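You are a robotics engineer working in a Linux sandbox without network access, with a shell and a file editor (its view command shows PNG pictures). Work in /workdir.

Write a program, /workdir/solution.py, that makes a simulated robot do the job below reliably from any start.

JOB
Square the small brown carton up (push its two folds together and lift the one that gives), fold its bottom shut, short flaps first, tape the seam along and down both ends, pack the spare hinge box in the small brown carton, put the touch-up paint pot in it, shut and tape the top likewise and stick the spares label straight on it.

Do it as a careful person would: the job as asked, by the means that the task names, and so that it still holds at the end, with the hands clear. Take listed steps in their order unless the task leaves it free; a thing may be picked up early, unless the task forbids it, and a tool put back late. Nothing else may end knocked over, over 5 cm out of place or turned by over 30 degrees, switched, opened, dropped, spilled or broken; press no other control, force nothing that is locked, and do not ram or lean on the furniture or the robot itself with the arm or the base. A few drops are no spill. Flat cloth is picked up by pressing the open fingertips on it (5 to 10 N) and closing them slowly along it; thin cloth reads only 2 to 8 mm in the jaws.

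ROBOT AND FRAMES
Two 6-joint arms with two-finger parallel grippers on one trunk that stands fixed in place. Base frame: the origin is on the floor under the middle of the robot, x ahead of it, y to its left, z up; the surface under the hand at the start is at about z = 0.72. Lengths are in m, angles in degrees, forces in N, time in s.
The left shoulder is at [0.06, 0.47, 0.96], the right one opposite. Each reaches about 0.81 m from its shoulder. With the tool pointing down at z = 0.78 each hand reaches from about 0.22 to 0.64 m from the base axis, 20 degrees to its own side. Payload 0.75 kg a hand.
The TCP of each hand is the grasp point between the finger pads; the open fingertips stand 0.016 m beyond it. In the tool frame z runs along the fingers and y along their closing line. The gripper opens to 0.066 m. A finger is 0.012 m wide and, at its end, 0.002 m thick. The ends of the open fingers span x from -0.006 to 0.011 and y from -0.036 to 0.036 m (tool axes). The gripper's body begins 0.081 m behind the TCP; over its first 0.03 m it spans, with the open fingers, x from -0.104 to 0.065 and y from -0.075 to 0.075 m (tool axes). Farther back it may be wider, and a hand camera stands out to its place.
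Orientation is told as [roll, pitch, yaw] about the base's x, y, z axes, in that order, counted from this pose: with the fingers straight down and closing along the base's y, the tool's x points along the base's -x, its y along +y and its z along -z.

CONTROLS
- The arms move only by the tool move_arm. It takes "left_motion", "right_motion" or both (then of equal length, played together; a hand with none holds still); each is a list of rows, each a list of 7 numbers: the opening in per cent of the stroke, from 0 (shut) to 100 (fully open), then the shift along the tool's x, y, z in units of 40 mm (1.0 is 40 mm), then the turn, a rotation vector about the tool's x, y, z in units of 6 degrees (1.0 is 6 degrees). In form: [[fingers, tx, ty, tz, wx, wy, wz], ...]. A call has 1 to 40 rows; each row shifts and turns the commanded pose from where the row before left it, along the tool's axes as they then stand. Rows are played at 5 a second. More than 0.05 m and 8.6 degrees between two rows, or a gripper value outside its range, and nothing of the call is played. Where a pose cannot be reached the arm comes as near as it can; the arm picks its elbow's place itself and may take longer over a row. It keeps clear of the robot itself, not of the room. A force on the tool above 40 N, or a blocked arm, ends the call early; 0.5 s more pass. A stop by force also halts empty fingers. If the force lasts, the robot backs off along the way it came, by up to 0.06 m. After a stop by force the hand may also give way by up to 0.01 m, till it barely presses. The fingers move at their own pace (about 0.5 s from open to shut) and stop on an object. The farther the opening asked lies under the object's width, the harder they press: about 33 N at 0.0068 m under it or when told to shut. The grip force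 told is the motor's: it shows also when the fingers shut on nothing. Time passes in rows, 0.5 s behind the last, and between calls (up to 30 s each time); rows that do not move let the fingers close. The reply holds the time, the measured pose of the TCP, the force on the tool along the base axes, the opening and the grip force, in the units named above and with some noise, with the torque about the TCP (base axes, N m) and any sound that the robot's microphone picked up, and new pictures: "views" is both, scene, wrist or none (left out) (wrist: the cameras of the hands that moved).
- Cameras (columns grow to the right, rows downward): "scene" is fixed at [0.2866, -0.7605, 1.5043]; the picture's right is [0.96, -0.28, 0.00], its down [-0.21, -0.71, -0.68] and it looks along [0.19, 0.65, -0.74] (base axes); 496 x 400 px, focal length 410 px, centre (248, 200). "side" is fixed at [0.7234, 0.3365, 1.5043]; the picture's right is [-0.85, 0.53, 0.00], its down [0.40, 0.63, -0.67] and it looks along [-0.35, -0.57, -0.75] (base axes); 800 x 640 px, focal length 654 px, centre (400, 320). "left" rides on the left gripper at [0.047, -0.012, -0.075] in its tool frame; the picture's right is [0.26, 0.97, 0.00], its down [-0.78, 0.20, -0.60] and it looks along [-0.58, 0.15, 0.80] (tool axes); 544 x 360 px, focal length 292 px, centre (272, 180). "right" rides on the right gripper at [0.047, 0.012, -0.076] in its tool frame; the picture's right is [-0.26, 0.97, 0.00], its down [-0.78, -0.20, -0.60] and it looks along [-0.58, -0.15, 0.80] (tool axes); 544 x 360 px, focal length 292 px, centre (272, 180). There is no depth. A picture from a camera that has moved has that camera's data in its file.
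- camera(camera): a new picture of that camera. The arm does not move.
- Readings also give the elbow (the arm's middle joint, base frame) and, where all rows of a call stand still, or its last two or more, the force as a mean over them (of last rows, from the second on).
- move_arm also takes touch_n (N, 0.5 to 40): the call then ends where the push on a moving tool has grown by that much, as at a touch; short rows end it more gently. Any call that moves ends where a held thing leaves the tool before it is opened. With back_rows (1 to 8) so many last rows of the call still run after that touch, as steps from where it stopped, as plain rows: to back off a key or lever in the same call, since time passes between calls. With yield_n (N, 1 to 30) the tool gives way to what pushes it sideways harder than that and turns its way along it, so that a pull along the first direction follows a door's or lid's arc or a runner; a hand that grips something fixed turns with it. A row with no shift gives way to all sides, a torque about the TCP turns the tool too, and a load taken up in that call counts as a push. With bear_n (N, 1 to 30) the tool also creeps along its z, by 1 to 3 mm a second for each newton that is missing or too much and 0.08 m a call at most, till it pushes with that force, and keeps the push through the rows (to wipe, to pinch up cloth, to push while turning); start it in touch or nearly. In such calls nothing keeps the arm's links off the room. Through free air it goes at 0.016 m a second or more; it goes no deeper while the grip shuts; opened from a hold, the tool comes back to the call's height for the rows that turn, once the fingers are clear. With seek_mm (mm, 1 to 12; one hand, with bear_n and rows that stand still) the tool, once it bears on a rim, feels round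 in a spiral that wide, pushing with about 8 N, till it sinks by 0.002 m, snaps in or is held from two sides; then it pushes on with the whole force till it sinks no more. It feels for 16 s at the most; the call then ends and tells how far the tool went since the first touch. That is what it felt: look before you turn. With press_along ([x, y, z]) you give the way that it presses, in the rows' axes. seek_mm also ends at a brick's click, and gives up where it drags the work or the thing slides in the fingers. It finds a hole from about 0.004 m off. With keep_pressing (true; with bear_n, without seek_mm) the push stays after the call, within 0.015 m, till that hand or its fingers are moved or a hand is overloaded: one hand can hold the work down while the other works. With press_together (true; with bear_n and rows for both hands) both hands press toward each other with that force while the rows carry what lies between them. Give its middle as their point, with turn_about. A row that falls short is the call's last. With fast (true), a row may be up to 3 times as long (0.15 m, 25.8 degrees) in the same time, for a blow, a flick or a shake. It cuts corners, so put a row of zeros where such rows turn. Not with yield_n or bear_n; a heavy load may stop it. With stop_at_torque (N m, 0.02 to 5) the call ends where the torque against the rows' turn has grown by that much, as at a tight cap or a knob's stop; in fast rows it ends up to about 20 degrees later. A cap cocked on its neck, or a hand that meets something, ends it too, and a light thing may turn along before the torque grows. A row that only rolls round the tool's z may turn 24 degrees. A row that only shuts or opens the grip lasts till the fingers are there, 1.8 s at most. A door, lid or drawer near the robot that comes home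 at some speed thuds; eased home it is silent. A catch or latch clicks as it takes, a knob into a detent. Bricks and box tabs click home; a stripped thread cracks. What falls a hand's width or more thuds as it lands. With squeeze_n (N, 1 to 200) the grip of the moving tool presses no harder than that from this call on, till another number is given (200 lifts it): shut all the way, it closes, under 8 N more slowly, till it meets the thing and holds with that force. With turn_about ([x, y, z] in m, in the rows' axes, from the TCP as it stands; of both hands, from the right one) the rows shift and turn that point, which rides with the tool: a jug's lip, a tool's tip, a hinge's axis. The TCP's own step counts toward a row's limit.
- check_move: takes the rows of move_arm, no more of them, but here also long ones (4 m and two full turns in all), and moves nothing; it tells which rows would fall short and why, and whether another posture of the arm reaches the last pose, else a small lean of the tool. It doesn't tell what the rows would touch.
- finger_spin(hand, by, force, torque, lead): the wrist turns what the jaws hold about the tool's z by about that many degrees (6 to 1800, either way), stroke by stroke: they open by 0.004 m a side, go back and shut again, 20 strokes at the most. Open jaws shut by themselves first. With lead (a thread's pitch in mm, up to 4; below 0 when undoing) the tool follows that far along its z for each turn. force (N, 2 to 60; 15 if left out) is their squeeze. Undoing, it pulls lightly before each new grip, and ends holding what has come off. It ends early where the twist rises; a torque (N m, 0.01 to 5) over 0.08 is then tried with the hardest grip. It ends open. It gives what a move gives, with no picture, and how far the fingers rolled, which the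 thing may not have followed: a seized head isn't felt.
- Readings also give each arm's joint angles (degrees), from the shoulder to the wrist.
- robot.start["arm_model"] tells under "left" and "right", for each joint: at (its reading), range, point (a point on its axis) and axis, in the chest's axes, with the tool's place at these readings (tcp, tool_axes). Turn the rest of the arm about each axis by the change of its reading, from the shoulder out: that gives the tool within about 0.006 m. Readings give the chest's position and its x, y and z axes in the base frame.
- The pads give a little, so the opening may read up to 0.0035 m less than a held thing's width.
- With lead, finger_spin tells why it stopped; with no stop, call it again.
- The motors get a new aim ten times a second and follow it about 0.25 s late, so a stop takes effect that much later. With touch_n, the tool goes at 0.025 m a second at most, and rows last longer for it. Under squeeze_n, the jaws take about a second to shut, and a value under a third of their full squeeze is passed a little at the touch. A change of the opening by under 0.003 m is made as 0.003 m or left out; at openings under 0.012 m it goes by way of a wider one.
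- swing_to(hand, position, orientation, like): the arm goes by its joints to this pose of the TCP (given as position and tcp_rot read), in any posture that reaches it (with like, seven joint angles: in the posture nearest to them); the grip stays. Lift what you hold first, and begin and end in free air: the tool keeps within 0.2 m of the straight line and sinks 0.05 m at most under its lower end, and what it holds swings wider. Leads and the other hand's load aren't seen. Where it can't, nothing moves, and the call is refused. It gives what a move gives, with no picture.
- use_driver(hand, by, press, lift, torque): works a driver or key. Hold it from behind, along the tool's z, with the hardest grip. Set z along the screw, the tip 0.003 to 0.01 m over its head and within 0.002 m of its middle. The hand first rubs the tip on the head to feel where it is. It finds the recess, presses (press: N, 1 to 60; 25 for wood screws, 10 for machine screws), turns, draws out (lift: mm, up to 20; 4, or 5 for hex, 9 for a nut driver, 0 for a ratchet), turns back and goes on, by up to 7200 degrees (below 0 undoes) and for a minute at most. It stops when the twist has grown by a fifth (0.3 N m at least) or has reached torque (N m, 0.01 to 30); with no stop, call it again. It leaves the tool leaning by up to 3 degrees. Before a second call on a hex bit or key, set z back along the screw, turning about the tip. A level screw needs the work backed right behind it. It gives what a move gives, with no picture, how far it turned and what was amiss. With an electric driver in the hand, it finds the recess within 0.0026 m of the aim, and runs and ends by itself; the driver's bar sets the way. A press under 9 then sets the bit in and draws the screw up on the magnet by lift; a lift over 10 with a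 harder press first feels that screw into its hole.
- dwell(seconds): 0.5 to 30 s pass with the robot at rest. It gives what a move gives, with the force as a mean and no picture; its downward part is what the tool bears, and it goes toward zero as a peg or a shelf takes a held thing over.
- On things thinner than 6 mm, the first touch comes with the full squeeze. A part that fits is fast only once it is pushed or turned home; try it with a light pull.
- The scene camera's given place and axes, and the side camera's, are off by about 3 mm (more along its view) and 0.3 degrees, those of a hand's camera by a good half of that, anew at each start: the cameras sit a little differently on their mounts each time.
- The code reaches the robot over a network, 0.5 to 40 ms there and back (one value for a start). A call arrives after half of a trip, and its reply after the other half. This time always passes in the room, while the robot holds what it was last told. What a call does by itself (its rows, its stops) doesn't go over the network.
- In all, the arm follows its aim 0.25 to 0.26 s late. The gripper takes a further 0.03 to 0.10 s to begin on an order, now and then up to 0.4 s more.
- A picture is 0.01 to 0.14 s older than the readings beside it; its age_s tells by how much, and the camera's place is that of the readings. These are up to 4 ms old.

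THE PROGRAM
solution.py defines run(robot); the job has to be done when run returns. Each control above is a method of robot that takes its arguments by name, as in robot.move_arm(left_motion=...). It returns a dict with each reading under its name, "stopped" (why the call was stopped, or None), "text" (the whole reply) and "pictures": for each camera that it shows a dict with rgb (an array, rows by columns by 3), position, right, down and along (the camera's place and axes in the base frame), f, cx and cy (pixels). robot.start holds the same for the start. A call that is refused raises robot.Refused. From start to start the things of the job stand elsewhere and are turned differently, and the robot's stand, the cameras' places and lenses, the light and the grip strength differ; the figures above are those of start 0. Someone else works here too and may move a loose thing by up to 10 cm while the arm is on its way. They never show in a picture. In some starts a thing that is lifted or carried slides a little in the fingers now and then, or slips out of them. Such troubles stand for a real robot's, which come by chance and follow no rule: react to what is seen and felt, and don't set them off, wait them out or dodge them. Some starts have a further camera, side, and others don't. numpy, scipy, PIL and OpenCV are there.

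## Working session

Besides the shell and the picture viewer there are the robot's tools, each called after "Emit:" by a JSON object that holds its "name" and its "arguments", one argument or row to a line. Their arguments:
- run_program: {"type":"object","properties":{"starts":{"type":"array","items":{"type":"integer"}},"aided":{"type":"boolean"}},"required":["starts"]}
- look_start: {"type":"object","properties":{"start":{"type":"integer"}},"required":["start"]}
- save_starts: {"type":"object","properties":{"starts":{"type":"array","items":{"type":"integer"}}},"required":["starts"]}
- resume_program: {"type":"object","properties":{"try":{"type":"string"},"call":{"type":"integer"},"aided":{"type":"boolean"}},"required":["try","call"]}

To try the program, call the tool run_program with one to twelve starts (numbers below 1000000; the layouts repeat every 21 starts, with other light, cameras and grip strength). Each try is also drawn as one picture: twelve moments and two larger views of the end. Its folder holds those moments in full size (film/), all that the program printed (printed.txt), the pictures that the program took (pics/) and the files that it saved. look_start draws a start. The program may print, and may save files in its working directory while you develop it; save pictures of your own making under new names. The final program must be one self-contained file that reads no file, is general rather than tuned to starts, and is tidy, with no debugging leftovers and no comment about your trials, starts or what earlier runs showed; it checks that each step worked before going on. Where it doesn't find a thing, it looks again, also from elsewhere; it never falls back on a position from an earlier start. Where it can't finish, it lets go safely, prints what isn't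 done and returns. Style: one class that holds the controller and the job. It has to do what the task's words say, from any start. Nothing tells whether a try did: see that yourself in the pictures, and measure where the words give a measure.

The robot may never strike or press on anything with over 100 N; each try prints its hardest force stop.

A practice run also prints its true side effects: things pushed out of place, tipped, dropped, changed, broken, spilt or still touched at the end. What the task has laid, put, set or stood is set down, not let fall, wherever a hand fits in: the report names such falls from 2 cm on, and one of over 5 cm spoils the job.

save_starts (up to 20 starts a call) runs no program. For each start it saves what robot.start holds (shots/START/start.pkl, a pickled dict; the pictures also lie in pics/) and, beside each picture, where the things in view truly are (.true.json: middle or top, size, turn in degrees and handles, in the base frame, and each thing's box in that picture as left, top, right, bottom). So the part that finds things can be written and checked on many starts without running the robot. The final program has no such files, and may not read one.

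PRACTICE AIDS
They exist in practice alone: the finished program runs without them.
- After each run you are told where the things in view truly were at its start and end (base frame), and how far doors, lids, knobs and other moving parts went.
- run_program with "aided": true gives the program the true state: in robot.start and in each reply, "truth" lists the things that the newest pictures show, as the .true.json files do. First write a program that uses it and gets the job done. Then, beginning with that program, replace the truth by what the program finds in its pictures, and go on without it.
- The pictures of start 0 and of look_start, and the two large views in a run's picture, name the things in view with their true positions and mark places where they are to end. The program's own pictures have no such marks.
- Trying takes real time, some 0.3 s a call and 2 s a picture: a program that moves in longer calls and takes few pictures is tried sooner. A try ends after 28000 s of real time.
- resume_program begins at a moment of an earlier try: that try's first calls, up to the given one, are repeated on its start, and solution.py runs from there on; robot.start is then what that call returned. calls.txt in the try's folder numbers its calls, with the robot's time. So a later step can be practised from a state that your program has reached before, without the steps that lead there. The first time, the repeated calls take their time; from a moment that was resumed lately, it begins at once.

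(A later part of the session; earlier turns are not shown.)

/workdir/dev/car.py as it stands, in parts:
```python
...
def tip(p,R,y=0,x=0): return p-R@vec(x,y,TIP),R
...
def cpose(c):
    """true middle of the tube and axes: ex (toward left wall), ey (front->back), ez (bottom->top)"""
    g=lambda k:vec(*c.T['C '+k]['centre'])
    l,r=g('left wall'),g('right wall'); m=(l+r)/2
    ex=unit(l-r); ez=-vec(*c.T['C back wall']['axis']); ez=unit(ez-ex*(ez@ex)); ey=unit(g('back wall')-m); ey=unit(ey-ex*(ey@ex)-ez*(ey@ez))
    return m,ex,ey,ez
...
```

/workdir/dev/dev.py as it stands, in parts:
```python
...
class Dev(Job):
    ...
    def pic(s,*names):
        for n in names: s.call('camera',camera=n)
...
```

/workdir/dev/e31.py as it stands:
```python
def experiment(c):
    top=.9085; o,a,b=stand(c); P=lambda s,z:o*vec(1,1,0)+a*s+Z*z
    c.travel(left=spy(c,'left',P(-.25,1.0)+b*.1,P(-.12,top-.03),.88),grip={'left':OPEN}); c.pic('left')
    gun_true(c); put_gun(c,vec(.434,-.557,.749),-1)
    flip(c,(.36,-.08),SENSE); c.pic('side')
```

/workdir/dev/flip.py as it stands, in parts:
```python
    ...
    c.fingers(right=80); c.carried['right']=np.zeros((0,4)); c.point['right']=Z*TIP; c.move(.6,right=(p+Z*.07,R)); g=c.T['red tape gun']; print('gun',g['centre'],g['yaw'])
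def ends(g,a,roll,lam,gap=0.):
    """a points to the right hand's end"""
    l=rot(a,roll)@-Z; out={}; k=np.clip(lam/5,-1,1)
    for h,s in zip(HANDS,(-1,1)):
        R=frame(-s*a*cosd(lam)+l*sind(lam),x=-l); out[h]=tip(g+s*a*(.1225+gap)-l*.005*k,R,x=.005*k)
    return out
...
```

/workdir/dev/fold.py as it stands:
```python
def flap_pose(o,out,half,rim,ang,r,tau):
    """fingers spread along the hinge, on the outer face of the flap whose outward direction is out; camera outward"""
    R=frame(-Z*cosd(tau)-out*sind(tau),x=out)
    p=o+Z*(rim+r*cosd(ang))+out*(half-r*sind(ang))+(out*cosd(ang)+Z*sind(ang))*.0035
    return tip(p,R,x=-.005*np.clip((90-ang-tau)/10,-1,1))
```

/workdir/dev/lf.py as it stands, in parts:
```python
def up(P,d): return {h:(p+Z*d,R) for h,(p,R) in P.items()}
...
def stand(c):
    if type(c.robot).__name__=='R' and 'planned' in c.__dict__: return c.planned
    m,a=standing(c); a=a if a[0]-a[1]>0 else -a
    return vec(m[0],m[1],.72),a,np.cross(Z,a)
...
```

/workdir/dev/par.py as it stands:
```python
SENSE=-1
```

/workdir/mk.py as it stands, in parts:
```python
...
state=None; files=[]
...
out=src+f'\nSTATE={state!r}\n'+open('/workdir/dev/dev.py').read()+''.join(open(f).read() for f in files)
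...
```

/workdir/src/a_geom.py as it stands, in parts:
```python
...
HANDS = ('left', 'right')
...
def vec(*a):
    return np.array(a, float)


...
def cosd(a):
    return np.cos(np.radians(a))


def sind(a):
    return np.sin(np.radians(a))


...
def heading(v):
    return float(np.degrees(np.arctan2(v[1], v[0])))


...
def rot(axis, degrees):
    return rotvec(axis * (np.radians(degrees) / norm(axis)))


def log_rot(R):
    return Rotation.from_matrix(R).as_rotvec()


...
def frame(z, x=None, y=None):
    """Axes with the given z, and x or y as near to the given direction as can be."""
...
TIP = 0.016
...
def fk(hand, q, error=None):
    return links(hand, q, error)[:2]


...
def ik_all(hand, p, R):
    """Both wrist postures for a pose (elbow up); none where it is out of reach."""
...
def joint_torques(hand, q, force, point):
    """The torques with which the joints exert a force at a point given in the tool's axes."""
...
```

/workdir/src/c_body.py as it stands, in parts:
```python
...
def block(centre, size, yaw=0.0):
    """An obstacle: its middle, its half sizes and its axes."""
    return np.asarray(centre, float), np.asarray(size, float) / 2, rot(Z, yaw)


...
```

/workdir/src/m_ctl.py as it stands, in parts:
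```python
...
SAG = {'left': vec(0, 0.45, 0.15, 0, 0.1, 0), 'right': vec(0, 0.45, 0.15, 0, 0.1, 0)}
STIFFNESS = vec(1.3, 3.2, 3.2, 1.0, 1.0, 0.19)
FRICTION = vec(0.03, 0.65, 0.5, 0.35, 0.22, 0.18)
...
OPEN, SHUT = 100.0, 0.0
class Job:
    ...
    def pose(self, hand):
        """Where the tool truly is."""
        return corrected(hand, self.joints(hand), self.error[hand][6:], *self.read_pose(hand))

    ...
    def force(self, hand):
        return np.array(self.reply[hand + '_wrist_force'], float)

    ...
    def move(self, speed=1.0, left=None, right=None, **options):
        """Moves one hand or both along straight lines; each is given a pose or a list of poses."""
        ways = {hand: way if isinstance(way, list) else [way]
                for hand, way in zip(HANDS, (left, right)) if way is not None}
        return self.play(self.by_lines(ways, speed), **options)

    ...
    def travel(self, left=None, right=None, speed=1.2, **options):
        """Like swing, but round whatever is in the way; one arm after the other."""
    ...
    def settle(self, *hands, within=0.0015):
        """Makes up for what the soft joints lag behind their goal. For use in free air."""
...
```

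```bash
cd /workdir && for f in dev/e9.py dev/sq.py dev/e17.py dev/e18.py dev/e21.py tmp/fk2.py dry.py tmp/crop.py; do echo "#### $f"; cat $f; done
```

```text
#### dev/e9.py
def experiment(c):
    o,Rc=cframe(c); P=lambda x,y,z:o+Rc@vec(x,y,z)
    RL=lambda t:Rc@frame([0,-sind(t),-cosd(t)],x=[-1,0,0])
    RR=lambda t:Rc@frame([0,sind(t),-cosd(t)],x=[-1,0,0])
    L=lambda y,z,t=35:tip(P(-.01,y,z),RL(t))
    Rt=lambda y,z,t=12,f=0:tip(P(-.01,y,z),RR(t),y=f)
    c.swing(left=L(.15,.12,15),right=Rt(-.31,.12),grip={'left':SHUT,'right':SHUT})
    c.move(left=L(.14,.015,15),right=Rt(-.31,.015)); c.settle('left','right')
    c.move(.3,left=L(.135,.007,15),right=Rt(-.305,.005))
    c.move(.2,left=L(.117,.007,15),right=Rt(-.283,.005)); brief(c,'touch')
    o=o+vec(-.05,-.03,0); Rc=np.eye(3)
    c.move(.4,left=L(.117,.007,15),right=Rt(-.283,.005)); brief(c,'moved')
    c.move(.4,left=L(.135,.012),right=Rt(-.295,.005)); o,Rc=cframe(c)
    c.move(.3,left=L(.125,.008)); c.settle('left'); c.move(.2,left=L(.125,-.001)); brief(c,'planted')
    c.move(.3,right=[Rt(-.272,.005),Rt(-.272,.03)]); brief(c,'lift')
    for d in(.008,.016,.024,.032,.04):
        c.move(.2,right=Rt(-.272+d,.03+d/2)); brief(c,d)
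        if c.T['C left wall']['now']>6: break
    else: return
    def V(a,r,t,f=0): return Rt(-.12-r*cosd(a)-.002*sind(a),r*sind(a),t,f)
    o=cframe(c)[0]; c.move(.4,right=[V(a,.158,12) for a in(30,45,60,70)]); brief(c,70)
    c.move(.4,right=[V(a,.16,12) for a in(60,45,30,15)]+[Rt(-.31,.03)]); brief(c,'back')
    c.move(.6,right=[Rt(-.345,.06,12),Rt(-.32,.02,30,-.034)],grip={'right':OPEN}); brief(c,'open')
    for a,r,t,tl,s in((15,.16,30,35,0),(30,.15,30,35,0),(60,.14,30,35,0),(80,.13,45,40,0),(90,.125,45,42,0)):
        c.move(.4,left=L(.122,.006,tl),right=V(a,r,t,-.034)); brief(c,a)
    c.pic('side')
    top=lambda a,dz:tip(P(0,-.12-.17*cosd(a)+.033/sind(a/2)-.002,.17*sind(a)+.004+dz),RR((180-a)/2-(a-90)*.12),y=.034)
    c.move(.3,right=top(90,-.008)); brief(c,'press')
    c.shift('left',vec(0,.04,.06)); c.swing(left=(vec(.3,.3,1.05),DOWN)); brief(c,'left away')
    if c.T['C left wall']['now']<70: return
    for far in(120,135,150):
        c.move(.4,right=[top(a,-.006) for a in np.linspace(90,far,5)[1:]]); brief(c,far)
        for a in np.arange(far-15,89,-15):
            c.move(.4,right=top(a,-.002)); brief(c,f'  back {a}')
            if c.T['C left wall']['now']>a+12: break
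        if c.T['C left wall']['now']>102: break
    c.pic('side')
#### dev/sq.py
def tall(c):
    o,Rc=cframe(c)
    P=lambda x,y,z:o+Rc@vec(x,y,z)
    L=lambda y,z,t=40:tip(P(-.02,y,z),Rc@rot(Z,20)@frame([0,-sind(t),-cosd(t)],x=[-1,0,0]),y=.002)
    Rt=lambda y,z,t=8:tip(P(-.01,y,z),Rc@frame([0,sind(t),-cosd(t)],x=[0,-1,0]),x=-.005)
    LF,RF=.123,-.292
    def push(F,a=0): return {'left':L(0,0)[1].T@Rc@vec(0,-F*cosd(a),-F*sind(a))}
    c.swing(left=[L(LF+.012,.12),L(LF,0),L(-.04,.24,45)],right=Rt(RF-.012,.12),grip={'left':SHUT,'right':OPEN})
    c.move(left=L(LF+.01,.015),right=Rt(RF-.012,.015)); c.settle(*HANDS)
    c.move(.2,left=L(LF+.01,-.002),right=Rt(RF-.01,.006)); brief(c,'planted')
    o=o+Rc@vec(0,.01,0)
    c.move(.2,right=Rt(RF,.006),press={'right':vec(-4,0,0)},rest=2); brief(c,'push')
    c.move(.2,left=L(LF,-.001),right=Rt(RF,.006),press=dict(push(7),right=vec(-7,0,0)),rest=2); c.move(.15,left=L(LF,.025),rest=1); brief(c,'lift')
    for F in(10,13,16,19,22):
        c.play({'left':[c.goal['left']],'right':[c.goal['right']]},press=dict(push(F,3),right=Rt(0,0)[1].T@Rc@vec(0,F,0)),rest=3); brief(c,F)
        if c.T['C left wall']['now']>4: break
    else: return False
    c.pic('side')
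    def arc(a,s=0):
        t=np.interp(a,[10,40,90,135],[40,45,48,52]); r=np.interp(a,[10,40,90],[.24,.228,.215])
        return L(-.12+s+r*cosd(a)+.0035*sind(a),r*sind(a)-.0035*cosd(a)+.003,t)
    c.move(.3,left=[arc(a) for a in(12,18)],press=dict(push(3,15),right=vec(-3,0,0)),rest=1); brief(c,18)
    c.move(.4,left=[arc(a) for a in(28,40)],press={h:np.zeros(3) for h in HANDS}); brief(c,40)
    c.move(.3,right=Rt(RF,.012,10)); brief(c,'unplant')
    s=.14
    c.move(.4,left=[arc(40+50*k/4,s*k/4) for k in(1,2,3,4)],right=[Rt(RF+s*k/4,.012+.005*k,10+9*k) for k in(1,2,3,4)]); brief(c,90); c.pic('side')
    c.move(.8,right=[Rt(RF+s-.04,.05,45),Rt(RF+s-.2,.2,20)])
    for a in(105,120,135):
        c.move(.4,left=[arc(a-7,s),arc(a,s)]); brief(c,a)
    c.pic('side')
    for a in(120,105,90):
        c.move(.4,left=[arc(a+7,s),arc(a,s)]); brief(c,a)
    c.move(.6,left=arc(80,s)); c.shift('left',vec(0,.03,.05)); brief(c,'free')
    return True
#### dev/e17.py
def experiment(c):
    m,ex,ey,ez=cpose(c)
    g=m+ey*.012
    P=pinch_poses(g,ex,.1235,ez,8,(-1,-1)); A=pinch_poses(g,ex,.15,ez,8,(-1,-1))
    up=lambda P,d:{h:(p+Z*d,R) for h,(p,R) in P.items()}
    yaw=heading(ex)-90
    W=[up(P,.05)]+[carried(P,m,m+vec(-.04,-.04,.11),rot(Z,-yaw*min(1,a/30))@rot(ex,a)) for a in(15,30,40,44,48,55,65,90)]
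    c.swing(**{h:[up(A,.12)[h],A[h],P[h]]+[w[h] for w in W] for h in HANDS},grip={'left':OPEN,'right':OPEN})
    c.move(**A); c.settle(*HANDS); c.move(.3,**P)
    hold(c,P,ex,8); rel(c,'held')
    for w in W:
        c.move(.4,**w); rel(c,'roll')
        if abs(c.T['C left wall']['now']-89)>20: break
#### dev/e18.py
def experiment(c):
    m,ex,ey,ez=cpose(c); P={h:c.aim(h) for h in HANDS}
    E=carried(P,m,vec(.35,-.05,.856),np.eye(3))
    c.move(.4,**E); c.move(.3,**{h:(p+Y*s*.03,R) for s,(h,(p,R)) in zip((1,-1),E.items())},press={h:np.zeros(3) for h in HANDS}); c.state('down')
    c.move(**{h:(p+vec(0,s*.08,.2),R) for s,(h,(p,R)) in zip((1,-1),E.items())})
    m,a=standing(c); o=vec(m[0],m[1],.72); b=np.cross(Z,a)
    G={'left':(o-a*.1215+b*.0+Z*.25,frame(-Z*cosd(10)-b*sind(10),x=-b)),'right':(o+a*.1215-b*.02+Z*.25,frame(-Z*cosd(30)+b*sind(30),x=-b))}
    turn=-heading(a); end=vec(.39,-.05,.72)
    W=[carried(G,o,o+(end-o)*f+Z*.008,rot(Z,turn*f)) for f in np.linspace(0,1,7)]+[carried(G,o,end,rot(Z,turn))]
    back=lambda P,d:{h:(p-R[:,2]*d,R) for h,(p,R) in P.items()}
    U={h:(p+Z*.05,rot(b,-20*(h=='left'))@R) for h,(p,R) in G.items()}
    c.swing(**{h:[U[h],G[h]]+[w[h] for w in W] for h in HANDS},grip={'left':OPEN,'right':OPEN})
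    c.move(.6,**G); c.settle(*HANDS); c.fingers(SHUT,SHUT); c.state('grip'); c.pic('side')
    c.move(.5,**{h:[w[h] for w in W] for h in HANDS}); c.state('turned'); c.fingers(OPEN,OPEN); c.state('open')
    c.move(.6,**back(W[-1],.06)); c.swing(left=(vec(.3,.25,1.05),DOWN))
    m,a=standing(c); print(m,a); o=vec(m[0],m[1],.72); b=np.cross(Z,a)
    def F(s,ang,r=.05):
        R=frame(-Z*cosd(10)+b*sind(10),x=-b)
        return tip(o+Z*(.183+r*cosd(ang))+s*a*(.12-r*sind(ang))+(s*a*cosd(ang)+Z*sind(ang))*.005,R)
    c.swing(right=[(F(-1,-20)[0]+Z*.06,F(-1,0)[1]),F(-1,-20),F(-1,130)],grip={'right':SHUT})
    c.move(.6,right=F(-1,-20,.06))
    for t in(45,90,110,130,145):
        c.move(.5,right=[F(-1,t-20),F(-1,t-10),F(-1,t)]); c.state(t)
        if t>=90:
            c.move(.5,right=[F(-1,t-20),F(-1,t-45),F(-1,t-70)]); c.state('  released')
    c.pic('side')
#### dev/e21.py
def experiment(c):
    m,a=standing(c); o=vec(m[0],m[1],.72); b=np.cross(Z,a); print(m,a)
    def S(d,s0):
        out={}
        for h,s in zip(HANDS,(-1,1)):
            R=frame(-Z*cosd(12)-b*sind(12),x=b)
            out[h]=tip(o+Z*(.183-d)+a*s*(.12-s0)-b*.010,R)
        return out
    c.swing(**{h:[S(-.11,.022)[h],S(.05,.022)[h]] for h in HANDS},grip={'left':OPEN,'right':OPEN})
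    c.move(.6,**S(-.07,.022)); c.settle(*HANDS)
    for d in(0,.02,.04,.05):
        c.move(.4,**S(d,.022)); c.state(d);print('    ',*[((c.pose(h)[0]-c.aim(h)[0])*1000).round() for h in HANDS],*[c.force(h).round() for h in HANDS])
    c.pic('side')
    for g,s0 in((70,.018),(45,.012),(20,.006)):
        c.move(.3,**S(.05,s0),grip={h:g for h in HANDS},squeeze_n=4,rest=3); c.state(g); print([c.opening(h) for h in HANDS])
    c.fingers(OPEN,OPEN,squeeze_n=200); c.move(.6,**S(-.1,.01)); c.state('out'); c.call('dwell',seconds=10); c.state('later'); c.pic('side')
#### tmp/fk2.py
__name__='x'
exec(open('/workdir/tmp/fk1.py').read())
def side(h,g,n,roll,lam,f):
    s=-1 if h=='left' else 1; l=rot(n,roll)@-Z
    R=frame(-s*n*cosd(lam)+l*sind(lam),x=-l*f); return tip(g+s*n*.087,R)
A=lambda p:rot(Z,p-90)@X
for h in HANDS:
    for sense in(1,-1):
        for f in(1,-1):
            g=vec(.35,-.10,.846); mid=vec(.36,-.08,.915); low=vec(.35,-.11,.783); psi=-26
            keys=[(g,psi,0,35)]+[(g+(mid-g)*k,psi*(1-k),0,35-10*k) for k in(.5,1)]
            keys+=[(mid,0,sense*t,25*cosd(t)) for t in(30,60,90,120,150,180)]+[(low,-8,sense*180,-40)]
            m,qs,ks=max(track(h,[side(h,g_,A(p),r,l,f) for g_,p,r,l in keys]),key=lambda r:r[0])
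            print(h,sense,f,'m',round(m),'q3',qs[:,2].min().round(),qs[:,2].max().round(),'q4',ks[:,3].round(),'q5',ks[:,4].round(),'q6',ks[:,5].round())
#### dry.py
#!/usr/bin/env python3
"""dry.py [start] : run solution.py against a kinematic stand-in (no physics) to catch reach errors"""
import sys,pickle,base64,os,numpy as np,importlib.util,glob,json
from scipy.spatial.transform import Rotation
sp=importlib.util.spec_from_file_location('sol','/workdir/solution.py'); S=importlib.util.module_from_spec(sp); sp.loader.exec_module(S)
os.chdir('/workdir/tmp')
class R:
    class Refused(Exception): pass
    def __init__(s):
        i=int(sys.argv[1]) if len(sys.argv)>1 else 10
        st=pickle.load(open(f'/workdir/shots/{i}/start.pkl','rb')); s.pics=st['pictures']; s.g={}
        s.q={h:np.delete(np.array(st[h+'_joint angles']),2) for h in S.HANDS}
        T={}
        if getattr(S,'STATE',None):
            d=pickle.loads(base64.b64decode(S.STATE)); s.q={h:d['goal'][h].copy() for h in S.HANDS}; s.cmd=dict(d['command'])
        else:
            s.cmd={h:S.fk(h,s.q[h]) for h in S.HANDS}
            for f in glob.glob(f'/workdir/shots/{i}/pics/*.true.json'):
                for t in json.load(open(f))['things']: T[t['name']]=t
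        s.T=list(T.values()); s.t=0; s.start=s.reply(); s.start['pictures']=s.pics
    def reply(s):
        r=dict(stopped=None,text='time_s: 0',truth=s.T,pictures={},time_s=s.t)
        for h in S.HANDS:
            p,Rm=S.fk(h,s.q[h]); r[h+'_position']=list(p); r[h+'_tcp_rot']=list(Rotation.from_matrix(Rm@S.DOWN).as_euler('xyz',degrees=True))
            r[h+'_joint angles']=list(np.insert(s.q[h],2,0)); r[h+'_opening']=s.g.get(h,.02); r[h+'_wrist_force']=[0,0,0]; r[h+'_torque']=[0,0,0]
        return r
    def move_arm(s,**k):
        for h in S.HANDS:
            for row in k.get(h+'_motion') or []:
                p,Rm=s.cmd[h]; s.cmd[h]=p,Rm=p+Rm@np.array(row[1:4])*.04,Rm@S.rotvec(np.radians(np.array(row[4:])*6))
                c=S.ik_all(h,p,Rm)
                if c: s.q[h]=min(c,key=lambda q:np.abs(q-s.q[h]).sum())+S.SAG[h]
        s.t+=.5+.2*max(len(k.get(h+'_motion') or []) for h in S.HANDS)
        return s.reply()
    def swing_to(s,hand,position,orientation,like):
        s.q[hand]=np.delete(np.array(like),2); s.cmd[hand]=S.fk(hand,s.q[hand]); s.t+=2; print('swing_to',hand,s.q[hand].round()); return s.reply()
    def camera(s,camera): r=s.reply(); r['pictures']={camera:s.pics[camera]}; return r
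    def dwell(s,seconds): return s.reply()
if hasattr(S,'Dev'):
    S.Dev.cal=lambda s:s.survey()
    if os.environ.get('V') is None: S.Dev.rep=S.Dev.state=lambda *a,**k:None
S.run(R())
#### tmp/crop.py
import cv2,numpy as np,sys,glob
sys.path.insert(0,'/workdir/dev')
from vis0 import *
# crop.py run x y z half cols [names...]
run=glob.glob('/workdir/runs/'+sys.argv[1]+'*')[0]; P=[float(v) for v in sys.argv[2:5]]; h=int(sys.argv[5]); cols=int(sys.argv[6])
files=[f for f in sorted(glob.glob(run+'/pics/*.png'),key=lambda f:int(f.split('/')[-1].split('_')[0])) if len(sys.argv)<8 or any(n in f.split('/')[-1] for n in sys.argv[7:])]
ims=[]
for f in files:
    p=loadpic(f); u,v=proj(p,P)
    im=cv2.getRectSubPix(p['rgb'][:,:,::-1].copy(),(2*h,int(1.7*h)),(float(u),float(v))); im=cv2.resize(im,(400,340),interpolation=cv2.INTER_CUBIC)
    cv2.putText(im,f.split('/')[-1],(4,14),0,.45,(0,255,255),1); ims.append(im)
while len(ims)%cols: ims.append(ims[0]*0)
cv2.imwrite('/workdir/tmp/m.png',np.vstack([np.hstack(ims[i:i+cols]) for i in range(0,len(ims),cols)]))
```

```bash
cd /workdir && python3 - <<'E'
s=open('dev/flip.py').read()
s=s[:s.index('def ends')]+'''def sides(g,n,roll,lam,gap=0.):
    """n points to the right hand's wall"""
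    l=rot(n,roll)@-Z; out={}; k=np.clip(lam/5,-1,1)
    for h,s in zip(HANDS,(-1,1)):
        R=frame(-s*n*cosd(lam)+l*sind(lam),x=-l); out[h]=tip(g+s*n*(.087+gap)-l*.005*k,R,x=.005*k)
    return out
def squeeze(P,n,F): return {h:P[h][1].T@(-s*n*F) for h,s in zip(HANDS,(-1,1))}
def rel2(c,tag):
    if type(c.robot).__name__=='R': return
    m,ex,ey,ez=cpose(c); out=[]
    for h in HANDS:
        p,R=c.pose(h); t=p+R[:,2]*TIP-m
        out.append((np.array([t@ex,t@ey,t@ez])*1000).round())
    print(f'#{c.n}',tag,*out,m.round(3),'tilt',round(c.T['C']['tilt']),*[c.force(h).round() for h in HANDS])
def flip(c,end,F=10,last=-4):
    o,a,b=stand(c); g=o+Z*.128; psi=heading(a); N=lambda p:rot(Z,p)@-Y
    mid=vec(.36,-.08,.92); low=vec(end[0],end[1],.781)
    keys=[(g+Z*.015,psi,0,35)]+[(g+(mid-g)*f+Z*.015*(1-f),psi*(1-f),0,35-10*f) for f in(.5,1)]
    keys+=[(mid,0,t,25*cosd(t)) for t in(30,60,90,120,150,180)]+[(low+Z*.03,last,180,-38),(low,last,180,-40)]
    W=[sides(g_,N(p),r,l) for g_,p,r,l in keys]; P=sides(g,-b,0,35); Q=sides(g,-b,0,35,.02)
    c.blocks['carton']=block(o+Z*.095,(.245,.175,.19),psi)
    c.travel(**{h:[up(Q,.08)[h],Q[h],P[h]]+[w[h] for w in W] for h in HANDS},grip={'left':OPEN,'right':OPEN})
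    c.move(.7,**Q); c.settle(*HANDS); c.move(.3,**P); c.move(**P,press=squeeze(P,-b,F),rest=4); rel2(c,'held')
    for w,k in zip(W,keys):
        c.move(.5,**w,press=squeeze(w,N(k[1]),F)); rel2(c,str(k[2]))
    c.move(**W[-1],press={h:np.zeros(3) for h in HANDS},rest=3); E=sides(low,N(last),180,-40,.025); c.move(.4,**E); c.move(**up(E,.12)); c.state('flipped')
    c.planned=(vec(end[0],end[1],.72),rot(Z,last)@X,rot(Z,last)@Y)
'''
open('dev/flip.py','w').write(s)
s=open('dev/e31.py').read().replace("flip(c,(.36,-.08),SENSE)","flip(c,(.35,-.11))")
open('dev/e31.py','w').write(s)
E
./mk.py dev/gun.py dev/car.py dev/fold.py dev/lf.py dev/tape.py dev/flip.py dev/e31.py @055:181 && ./dry.py 10 | grep -E "ERR|Trace|WARN"
```

```text
/workdir/runs/055_start10
```

Emit:
{"name": "resume_program", "arguments": {
  "try": "055_start10",
  "call": 181,
  "aided": true
}}

```text
start 10: the program ran to its end; ended at 410 s after 25 calls; force stops 1, the hardest at 47 N; side effects: spares carton is still touched; spares carton back bottom is still touched; picture: runs/056_start10/film.png
truly, at the start (base frame, m): small brown carton middle [0.42, -0.015, 0.722], turned -85.0 degrees; spare hinge box middle [0.453, -0.429, 0.741], turned -104.0 degrees; small brown carton inside top [0.375, -0.019, 0.808], turned -85.0 degrees; touch-up paint pot middle [0.56, -0.414, 0.748], turned -125.0 degrees; spares label middle [0.587, 0.168, 0.795], turned -119.0 degrees; small brown carton back wall middle [0.436, -0.184, 0.732], turned to 178.0 degrees (shut 90.0, open 0.0); small brown carton back top flap middle [0.529, -0.175, 0.732], turned to 0.0 degrees (shut 90.0, open 0.0); small brown carton back bottom flap middle [0.342, -0.192, 0.732], turned to 0.0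 degrees (shut 90.0, open 0.0); small brown carton left bottom flap middle [0.327, 0.012, 0.729], turned to 0.0 degrees (shut 90.0, open 0.0); small brown carton front bottom flap middle [0.326, -0.023, 0.722], turned to 0.0 degrees (shut 90.0, open 0.0); small brown carton left wall middle [0.416, 0.02, 0.729], turned to 2.0 degrees (shut 90.0, open 0.0); red tape gun middle [0.434, -0.557, 0.749], turned -1.0 degrees; small brown carton left top flap middle [0.506, 0.029, 0.729], turned to 0.0 degrees (shut 90.0, open 0.0); carton leaflet middle [0.799, -0.185, 0.853], turned -92.0 degrees; small brown carton front top flap middle [0.513, -0.006, 0.722], turned to 0.0 degrees (shut 90.0, open 0.0)
truly, at the end (base frame, m): small brown carton middle [0.471, -0.167, 0.856], turned -3.0 degrees; spare hinge box middle [0.453, -0.429, 0.741], turned -104.0 degrees; small brown carton inside top [0.476, -0.08, 0.901], turned -3.0 degrees; touch-up paint pot middle [0.56, -0.414, 0.748], turned -125.0 degrees; spares label middle [0.587, 0.168, 0.795], turned -119.0 degrees; small brown carton left bottom flap middle [0.397, -0.075, 0.897], turned to 97.6 degrees (shut 90.0, open 0.0); small brown carton left wall middle [0.354, -0.073, 0.856], turned to 90.4 degrees (shut 90.0, open 0.0); small brown carton front bottom flap middle [0.474, -0.124, 0.907], turned to 90.5 degrees (shut 90.0, open 0.0); small brown carton back bottom flap middle [0.478, -0.037, 0.907], turned to 90.6 degrees (shut 90.0, open 0.0); small brown carton back wall middle [0.48, 0.007, 0.856], turned to 89.6 degrees (shut 90.0, open 0.0); small brown carton left top flap middle [0.355, -0.073, 0.767], turned to 0.5 degrees (shut 90.0, open 0.0); small brown carton back top flap middle [0.48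, 0.005, 0.763], turned to 1.8 degrees (shut 90.0, open 0.0); small brown carton right bottom flap middle [0.554, -0.085, 0.9], turned to 94.4 degrees (shut 90.0, open 0.0); small brown carton right wall middle [0.597, -0.087, 0.856], turned to 90.4 degrees (shut 90.0, open 0.0); small brown carton right top flap middle [0.597, -0.087, 0.767], turned to 0.8 degrees (shut 90.0, open 0.0); label feeder middle [0.61, 0.155, 0.757], turned -119.0 degrees
truly, parts that move: small brown carton back wall turns from 90 (shut) to 0 (open) degrees: 178 at the start, 89.6 to 178 on the way, 89.6 at the end; small brown carton back top flap turns from 90 (shut) to 0 (open) degrees: 0 at the start, -1 to 3.8 on the way, 1.8 at the end; small brown carton back bottom flap turns from 90 (shut) to 0 (open) degrees: 0 at the start, 0 to 90.7 on the way, 90.6 at the end; small brown carton left bottom flap turns from 90 (shut) to 0 (open) degrees: 0 at the start, 0 to 98.4 on the way, 97.6 at the end; small brown carton front bottom flap turns from 90 (shut) to 0 (open) degrees: 0 at the start, 0 to 90.6 on the way, 90.5 at the end; small brown carton left wall turns from 90 (shut) to 0 (open) degrees: 2 at the start, 2 to 90.4 on the way, 90.4 at the end; small brown carton left top flap turns from 90 (shut) to 0 (open) degrees: 0 at the start, 0 to 0.5 on the way, 0.5 at the end; small brown carton front top flap turns from 90 (shut) to 0 (open) degrees: 0 at the start, 0 to 0 on the way, 0 at the end
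gun [0.435, -0.548, 0.749] 2.0
#196 held [-9. 93.  4.] [ -5. -96.   6.] [ 0.362 -0.087  0.856] tilt 90 [-3. 19.  2.] [-10. -17.   3.]
#197 0 [-7. 93. -4.] [ -5. -96. -11.] [ 0.362 -0.087  0.857] tilt 90 [ 6. 11. -5.] [ -7. -12.  -7.]
#198 0 [  7.  92. -36.] [ 14. -96. -38.] [ 0.376 -0.086  0.856] tilt 90 [13.  5. -4.] [ -9. -13.   2.]
#199 0 [  8.  92. -44.] [ 15. -94. -44.] [ 0.375 -0.079  0.877] tilt 89 [ 9.  6. -5.] [ -9. -14.   1.]
#200 30 [ 53.  70. -77.] [ 45. -80. -73.] [ 0.396 -0.079  0.856] tilt 90 [ 5. -4. -2.] [ 2. -1.  4.]
#201 60 [ 67.  70. -90.] [ 57. -83. -83.] [ 0.41  -0.078  0.856] tilt 90 [-8. 14. 18.] [-13. -14.  26.]
#202 90 [ 92.  72. -94.] [ 78. -84. -87.] [ 0.436 -0.081  0.856] tilt 90 [-11.  17.  20.] [-13. -13.  29.]
#203 120 [116.  70. -92.] [ 98. -83. -86.] [ 0.456 -0.082  0.856] tilt 90 [-10.  13.  18.] [-11.  -9.  19.]
#204 150 [135.  67. -78.] [115. -83. -76.] [ 0.475 -0.083  0.856] tilt 90 [-0.  1. -0.] [4. 1. 5.]
#205 180 [135.  69. -72.] [118. -86. -68.] [ 0.476 -0.083  0.856] tilt 90 [ 7. -6. -5.] [ 9.  2. -4.]
#206 STOP stopped in row 6 (right hand): the force on the tool passed its limit at 47 N (the reading
ERROR ['experiment:924', 'flip:917', 'move:480', 'play:651', 'play:468', 'call:645'] RuntimeError('stopped')
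```

```bash
cd /workdir && cat tmp/S.py; cat > tmp/lagf.py <<'E'
import sys,glob,pickle
exec(open('/workdir/tmp/S.py').read())
np.set_printoptions(precision=2,suppress=True,linewidth=200)
L=pickle.load(open(glob.glob('/workdir/runs/'+sys.argv[1]+'*')[0]+'/log.pkl','rb'))
for i,l in list(enumerate(L))[int(sys.argv[2]):int(sys.argv[3])]:
    out=[]
    for h in HANDS:
        cmd,q,F,T,way=l[h]
        qc=min(ik_all(h,*cmd),key=lambda c:np.abs(c-q).sum())
        tau=(qc-q+SAG[h]-FRICTION*way)*STIFFNESS
        J=np.array([joint_torques(h,q,e,Z*TIP) for e in np.eye(3)]).T
        W=1/(FRICTION*STIFFNESS+.05)
        f=np.linalg.lstsq(J*W[:,None],tau*W,rcond=None)[0]
        out.append(f'{f.round(1)} tau{tau.round(2)}')
    print(i,*out)
E
python3 tmp/lagf.py 056 -14 99
```

```text
import importlib.util,numpy as np,glob,types,sys
np.set_printoptions(precision=3,suppress=True,linewidth=200)
sys.path.insert(0,'/workdir/dev')
exec(''.join(open(f).read() for f in sorted(glob.glob('/workdir/src/[a-y]_*.py'))))
9 [ 0.1  0.7 -2.3] tau[-0.29 -0.01 -1.28 -0.8  -0.15  0.06] [-2.3 -3.8 -2.6] tau[-0.44  1.85 -2.42 -2.19 -0.99  0.22]
10 [-0.7  2.1 -0.4] tau[-0.42 -0.01 -2.43 -0.73  0.22  0.12] [-4.4 -7.   0.9] tau[-0.7   1.59 -1.39 -1.99 -0.78  0.22]
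11 [0.2 1.3 0.1] tau[-0.57 -0.01 -1.34 -0.33  0.03  0.06] [-5.8 -9.   3. ] tau[-0.85  1.27 -0.68 -1.86 -0.68  0.21]
12 [-0.4 -1.  -0.2] tau[ 0.53  0.05  0.17  0.12  0.01 -0.  ] [-2.8 -3.   1.1] tau[-0.05  2.26 -2.13 -1.98 -0.17  0.22]
13 [ -4.4 -11.   -1.7] tau[ 5.97 -0.23  0.16  1.    0.24  0.17] [0.3 2.8 0.8] tau[ 0.66  1.23 -4.88 -1.99  0.57  0.42]
14 [ -3.9 -11.7  -1.5] tau[ 5.97 -2.18 -0.21  0.91  0.03  0.19] [ 1.2  3.6 -2.4] tau[ 0.65  2.01 -5.36 -2.4   0.12  0.54]
15 [ -0.9 -14.   -3.1] tau[ 5.08 -1.9  -0.52  0.59 -0.12  0.11] [-1.5  3.8 -4.2] tau[ 1.55  2.63 -5.2  -1.81 -0.03  0.49]
16 [  1.8 -15.3  -4.3] tau[ 3.93 -1.34 -1.71  0.2  -0.1   0.21] [-0.6  8.2 -4.1] tau[ 2.77  2.78 -4.94 -0.92  0.15  0.49]
17 [ 0.2  0.5 -0.1] tau[-0.26  0.4  -0.56 -0.14 -0.07 -0.16] [-3.8 -3.9 -4.4] tau[-0.08  4.79 -2.73 -1.8  -0.62  0.14]
18 [ 0.5 -0.2 -4. ] tau[-0.2   5.15 -0.9  -0.59 -0.73 -0.74] [  1.    3.6 -12.7] tau[ 0.83  7.23 -2.05 -1.54 -2.5  -0.71]
19 [ 1.6 -2.6 -6.2] tau[-0.02  6.15  0.45 -0.31 -1.28 -0.37] [  1.4   6.3 -14.3] tau[ 1.59  8.46 -0.32 -1.28 -2.9  -0.18]
20 [ 1.1  0.8 -7.8] tau[-0.77  4.83  0.58 -1.09 -1.38 -0.33] [ -0.2   3.1 -12.1] tau[ 1.04 10.04 -1.33 -1.58 -2.    0.02]
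21 [ 0.6  1.5 -2.2] tau[-0.74  1.01  0.88 -0.36 -0.38 -0.05] [-1.8 -1.2 -6.9] tau[ 0.16  5.88 -0.44 -1.41 -0.71  0.33]
22 [-0.5  2.   0.9] tau[-0.36 -0.38 -0.75 -0.2   0.1  -0.09] [-2.1 -0.6 -3.4] tau[ 0.43  3.1  -2.7  -1.22 -0.15  0.17]
```

```bash
cd /workdir && ls runs/056_start10/pics runs/056_start10/film; cat runs/056_start10/calls.txt | tail -28 | cut -c1-110
```

```text
runs/056_start10/film:
00_328s.png
01_328s.png
02_345s.png
03_345s.png
04_364s.png
05_364s.png
06_384s.png
07_384s.png
08_406s.png
09_406s.png
10_410s.png
11_410s.png

runs/056_start10/pics:
227_left.json
227_left.png
179 345.5 s move_arm
180 348.2 s move_arm
181 353.1 s move_arm
182 355.5 s move_arm
183 355.5 s camera
184 364.2 s move_arm
185 368.9 s move_arm
186 370.4 s move_arm
187 371.7 s move_arm
188 373.1 s move_arm
189 374.6 s move_arm
190 377.7 s move_arm
191 382.9 s move_arm
192 384.4 s move_arm
193 385.3 s move_arm
194 386.2 s move_arm
195 387.3 s move_arm
196 388.9 s move_arm
197 389.6 s move_arm
198 391.1 s move_arm
199 392.7 s move_arm
200 395.2 s move_arm
201 397.8 s move_arm
202 400.5 s move_arm
203 403.2 s move_arm
204 405.7 s move_arm
205 408.2 s move_arm
206 410.0 s move_arm
```

```bash
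cd /workdir && cat > tmp/lagq.py <<'E'
import sys,glob,pickle
exec(open('/workdir/tmp/S.py').read())
np.set_printoptions(precision=1,suppress=True,linewidth=200)
L=pickle.load(open(glob.glob('/workdir/runs/'+sys.argv[1]+'*')[0]+'/log.pkl','rb'))
h=sys.argv[4]
for i,l in list(enumerate(L))[int(sys.argv[2]):int(sys.argv[3])]:
        cmd,q,F,T,way=l[h]
        qc=min(ik_all(h,*cmd),key=lambda c:np.abs(c-q).sum())
        p,R=fk(h,q+0); 
        print(i,(qc-q+SAG[h]-FRICTION*way),q.round(),((cmd[0]-p)*1000), np.degrees(log_rot(R.T@cmd[1])))
E
python3 tmp/lagq.py 056 0 13 right; python3 tmp/lagq.py 056 0 13 left | tail -4;  grep -n "TEXT\|STOP" runs/05[456]*/printed.txt | cut -c1-200
```

```text
0 [ 0.8  1.2 -1.7 -2.   0.6 -0.7] [ 14.  -7. 111. -44.  64.  33.] [7.2 2.4 2.3] [ 1.3 -0.6 -2.2]
1 [ 1.6  0.9 -1.8 -1.  -1.4  2.2] [-14. -31. 140.  86.  37.  31.] [6.8 3.  2.2] [ 0.2 -0.4  0.8]
2 [ 1.  -0.  -1.6  0.5 -1.3 -0.4] [-32.   9. 150. 129.  28.  32.] [ 5.9 -2.2  0.8] [-0.7 -0.3 -0.9]
3 [ 0.3 -1.  -1.  -0.4 -1.7 -0.4] [-31.  25. 148. 147.  38.  12.] [ 9.5 -6.8  5.4] [-0.7  0.6 -1.6]
4 [ 0.2 -0.8 -0.5  0.3 -1.8 -0.7] [-31.  29. 148. 148.  39.  10.] [ 5.7 -6.7  2.5] [-1.  0. -1.]
5 [-0.  -1.  -0.4 -0.5 -2.1 -0.6] [-31.  29. 148. 149.  40.  10.] [ 4.5 -6.1  2.7] [-0.8 -0.3 -1.4]
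6 [ 0.2 -0.  -1.1 -0.5 -1.5 -0.1] [-31.   9. 150. 130.  27.  32.] [ 2.8 -4.4  5.1] [-1.  -0.1 -1.5]
7 [-0.6  1.2 -0.8 -3.4  0.5  2.6] [ 33. -13. 147. 111.  24.  59.] [4.9 1.6 4.7] [ 0.2 -0.1 -0.9]
8 [-0.6  1.3 -0.5 -2.9  0.5  2.2] [ 33. -13. 147. 110.  24.  59.] [4.  0.7 2.6] [ 0.2 -0.3 -0.7]
9 [-0.3  0.6 -0.8 -2.2 -1.   1.1] [ 33.   6. 151. 143.  37.  22.] [-1.  -1.1 -6.3] [ 0.5 -1.5 -0.2]
10 [-0.5  0.5 -0.4 -2.  -0.8  1.2] [ 33.   7. 150. 141.  36.  23.] [ 3.3 -0.  -3.6] [ 0.3 -1.2 -0.4]
11 [-0.7  0.4 -0.2 -1.9 -0.7  1.1] [ 33.   7. 150. 141.  36.  23.] [ 0.6 -2.6 -5.3] [ 0.3 -1.4 -0.1]
12 [-0.   0.7 -0.7 -2.  -0.2  1.1] [ 35.   9. 147. 142.  34.  24.] [ 3.2  4.1 -1.8] [ 0.5 -0.4 -0.2]
9 [-0.2 -0.  -0.4 -0.8 -0.1  0.3] [36. 47. 72. 63. 66. 72.] [ 3.3  2.2 -3.2] [ 0.4 -0.6 -0.2]
10 [-0.3 -0.  -0.8 -0.7  0.2  0.6] [36. 47. 72. 62. 65. 72.] [6.6 1.7 0.8] [ 0.6 -0.8  0.3]
11 [-0.4 -0.  -0.4 -0.3  0.   0.3] [36. 47. 72. 62. 66. 73.] [7.3 1.7 1.9] [ 0.7 -0.4  0.2]
12 [ 0.4  0.   0.1  0.1  0.  -0. ] [37. 48. 70. 62. 65. 75.] [-0.7 -4.7  1.2] [0.2 0.2 0.3]
runs/054_start10/printed.txt:16:#156 TEXT heard: rip
runs/054_start10/printed.txt:18:#157 TEXT heard: rip
runs/054_start10/printed.txt:22:#160 TEXT heard: rip
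runs/054_start10/printed.txt:24:#161 TEXT heard: rip
runs/054_start10/printed.txt:26:#166 TEXT heard: rip
runs/054_start10/printed.txt:28:#167 TEXT heard: rip
runs/054_start10/printed.txt:30:#168 TEXT heard: rip
runs/054_start10/printed.txt:32:#169 TEXT heard: rip, rip
runs/054_start10/printed.txt:34:#170 TEXT heard: rip, rip
runs/054_start10/printed.txt:39:#174 TEXT heard: rip
runs/054_start10/printed.txt:42:#176 TEXT heard: rip
runs/054_start10/printed.txt:45:#178 TEXT heard: rip
runs/054_start10/printed.txt:47:#179 TEXT heard: snap
runs/055_start10/printed.txt:3:#173 TEXT heard: rip
runs/055_start10/printed.txt:5:#174 TEXT heard: rip
runs/055_start10/printed.txt:8:#176 TEXT heard: snap
runs/056_start10/printed.txt:12:#206 STOP stopped in row 6 (right hand): the force on the tool passed its limit at 47 N (the reading
```

View /workdir/runs/056_start10/pics/227_left.png

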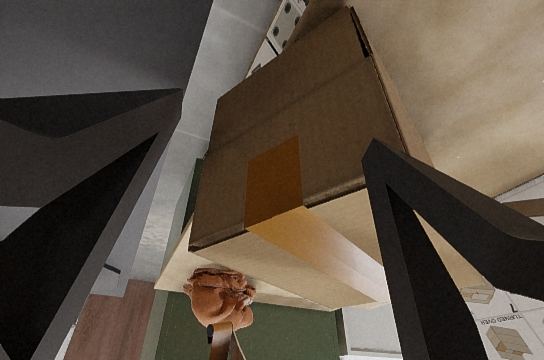

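```bash
cd /workdir
python3 - <<'E'
s=open('dev/flip.py').read()
s=s.replace("keys=[(g+Z*.015,psi,0,35)]+[(g+(mid-g)*f+Z*.015*(1-f),psi*(1-f),0,35-10*f) for f in(.5,1)]","keys=[(g+Z*.015,psi,0,LAM)]+[(g+(mid-g)*f+Z*.015*(1-f),psi*(1-f),0,LAM) for f in(.5,1)]")
s=s.replace("25*cosd(t)","LAM*cosd(t)").replace("180,-38","180,-LAM").replace("180,-40","180,-LAM").replace("0,35","0,LAM")
s+="LAM=12\n"
open('dev/flip.py','w').write(s)
open('dev/e32.py','w').write("def experiment(c):\n    flip(c,(.35,-.11)); c.pic('side')\n")
E
./mk.py dev/gun.py dev/car.py dev/fold.py dev/lf.py dev/tape.py dev/flip.py dev/e32.py @056:189 && ./dry.py 10 | grep -E "ERR|Trace|WARN"
```

```text
/workdir/runs/056_start10
```

Emit:
{"name": "resume_program", "arguments": {
  "try": "056_start10",
  "call": 189,
  "aided": true
}}

```text
start 10: the program ran to its end; ended at 416 s after 23 calls; force stops 0; side effects: none; picture: runs/057_start10/film.png
truly, at the start (base frame, m): small brown carton middle [0.42, -0.015, 0.722], turned -85.0 degrees; spare hinge box middle [0.453, -0.429, 0.741], turned -104.0 degrees; small brown carton inside top [0.375, -0.019, 0.808], turned -85.0 degrees; touch-up paint pot middle [0.56, -0.414, 0.748], turned -125.0 degrees; spares label middle [0.587, 0.168, 0.795], turned -119.0 degrees; small brown carton back wall middle [0.436, -0.184, 0.732], turned to 178.0 degrees (shut 90.0, open 0.0); small brown carton back top flap middle [0.529, -0.175, 0.732], turned to 0.0 degrees (shut 90.0, open 0.0); small brown carton back bottom flap middle [0.342, -0.192, 0.732], turned to 0.0 degrees (shut 90.0, open 0.0); small brown carton left bottom flap middle [0.327, 0.012, 0.729], turned to 0.0 degrees (shut 90.0, open 0.0); small brown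 carton front bottom flap middle [0.326, -0.023, 0.722], turned to 0.0 degrees (shut 90.0, open 0.0); small brown carton left wall middle [0.416, 0.02, 0.729], turned to 2.0 degrees (shut 90.0, open 0.0); red tape gun middle [0.434, -0.557, 0.749], turned -1.0 degrees; small brown carton left top flap middle [0.506, 0.029, 0.729], turned to 0.0 degrees (shut 90.0, open 0.0); carton leaflet middle [0.799, -0.185, 0.853], turned -92.0 degrees; small brown carton front top flap middle [0.513, -0.006, 0.722], turned to 0.0 degrees (shut 90.0, open 0.0)
truly, at the end (base frame, m): small brown carton middle [0.354, -0.195, 0.772], turned 177.0 degrees; spare hinge box middle [0.453, -0.429, 0.741], turned -104.0 degrees; touch-up paint pot middle [0.56, -0.414, 0.748], turned -125.0 degrees; spares label middle [0.587, 0.168, 0.795], turned -119.0 degrees; small brown carton front top flap middle [0.354, -0.195, 0.866], turned to 0.3 degrees (shut 90.0, open 0.0); small brown carton back top flap middle [0.365, -0.022, 0.866], turned to 0.6 degrees (shut 90.0, open 0.0); small brown carton back wall middle [0.365, -0.022, 0.772], turned to 89.7 degrees (shut 90.0, open 0.0); small brown carton right top flap middle [0.238, -0.101, 0.862], turned to 0.8 degrees (shut 90.0, open 0.0); small brown carton left top flap middle [0.481, -0.115, 0.862], turned to 0.5 degrees (shut 90.0, open 0.0); small brown carton front bottom flap middle [0.356, -0.152, 0.722], turned to 90.5 degrees (shut 90.0, open 0.0); small brown carton back bottom flap middle [0.363, -0.065, 0.722], turned to 90.5 degrees (shut 90.0, open 0.0); small brown carton right wall middle [0.238, -0.101, 0.772], turned to 90.3 degrees (shut 90.0, open 0.0); small brown carton left wall middle [0.481, -0.115, 0.772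], turned to 90.3 degrees (shut 90.0, open 0.0); small brown carton right bottom flap middle [0.281, -0.104, 0.728], turned to 93.4 degrees (shut 90.0, open 0.0); small brown carton left bottom flap middle [0.438, -0.113, 0.729], turned to 94.3 degrees (shut 90.0, open 0.0); label feeder middle [0.61, 0.155, 0.757], turned -119.0 degrees
truly, parts that move: small brown carton back wall turns from 90 (shut) to 0 (open) degrees: 178 at the start, 89.6 to 178 on the way, 89.7 at the end; small brown carton back top flap turns from 90 (shut) to 0 (open) degrees: 0 at the start, 0 to 1.7 on the way, 0.6 at the end; small brown carton back bottom flap turns from 90 (shut) to 0 (open) degrees: 0 at the start, 0 to 90.7 on the way, 90.5 at the end; small brown carton left bottom flap turns from 90 (shut) to 0 (open) degrees: 0 at the start, 0 to 98.4 on the way, 94.3 at the end; small brown carton front bottom flap turns from 90 (shut) to 0 (open) degrees: 0 at the start, 0 to 90.6 on the way, 90.5 at the end; small brown carton left wall turns from 90 (shut) to 0 (open) degrees: 2 at the start, 2 to 90.4 on the way, 90.3 at the end; small brown carton left top flap turns from 90 (shut) to 0 (open) degrees: 0 at the start, 0 to 0.5 on the way, 0.5 at the end; small brown carton front top flap turns from 90 (shut) to 0 (open) degrees: 0 at the start, 0 to 0.3 on the way, 0.3 at the end
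#197 held [-0. 90.  5.] [ -2. -94.  12.] [ 0.364 -0.09   0.857] tilt 90 [ 3. 14.  3.] [-10. -15.  -4.]
#198 0 [-0. 90.  5.] [ -2. -92.  12.] [ 0.363 -0.089  0.871] tilt 94 [16.  3. -7.] [ -1.  -8. -10.]
#199 0 [-0. 90.  5.] [ -1. -92.  13.] [ 0.362 -0.084  0.901] tilt 93 [12.  6. -7.] [ -4. -11.  -8.]
#200 0 [ 0. 90.  5.] [ -1. -92.  12.] [ 0.362 -0.082  0.93 ] tilt 91 [ 7.  8. -6.] [ -7. -13.   2.]
#201 30 [-1. 90.  4.] [ -2. -92.   9.] [ 0.357 -0.082  0.928] tilt 90 [ 4.  7. -3.] [  3. -12.   2.]
#202 60 [-1. 89.  4.] [ -3. -92.   9.] [ 0.354 -0.082  0.924] tilt 89 [-5. 17.  4.] [ -4. -13.   4.]
#203 90 [-2. 88.  4.] [ -4. -91.  10.] [ 0.354 -0.081  0.919] tilt 90 [-7. 16.  1.] [ -6. -12.   5.]
#204 120 [-2. 88.  4.] [ -5. -92.  11.] [ 0.357 -0.078  0.912] tilt 88 [-3. 14. -3.] [ -4. -10.  -3.]
#205 150 [-3. 88.  5.] [ -5. -92.  12.] [ 0.364 -0.078  0.913] tilt 86 [ 8.  5. -8.] [ 7. -8. -7.]
#206 180 [-3. 88.  6.] [ -6. -91.  13.] [ 0.366 -0.08   0.912] tilt 86 [ 9.  5. -6.] [ 7. -9. -8.]
#207 180 [-4. 88.  7.] [ -6. -91.  13.] [ 0.358 -0.109  0.805] tilt 86 [-5. 17.  6.] [ -0. -12.   2.]
#208 180 [-3. 89.  6.] [ -5. -91.  11.] [ 0.36  -0.11   0.778] tilt 86 [-5. 20.  5.] [ -6. -16.   7.]
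#211 flipped C[0.354, -0.195, 0.772] yaw 177.0 tilt 90 wall 90 botLRFB 94 93 90 90 top 0 1 1 1
```

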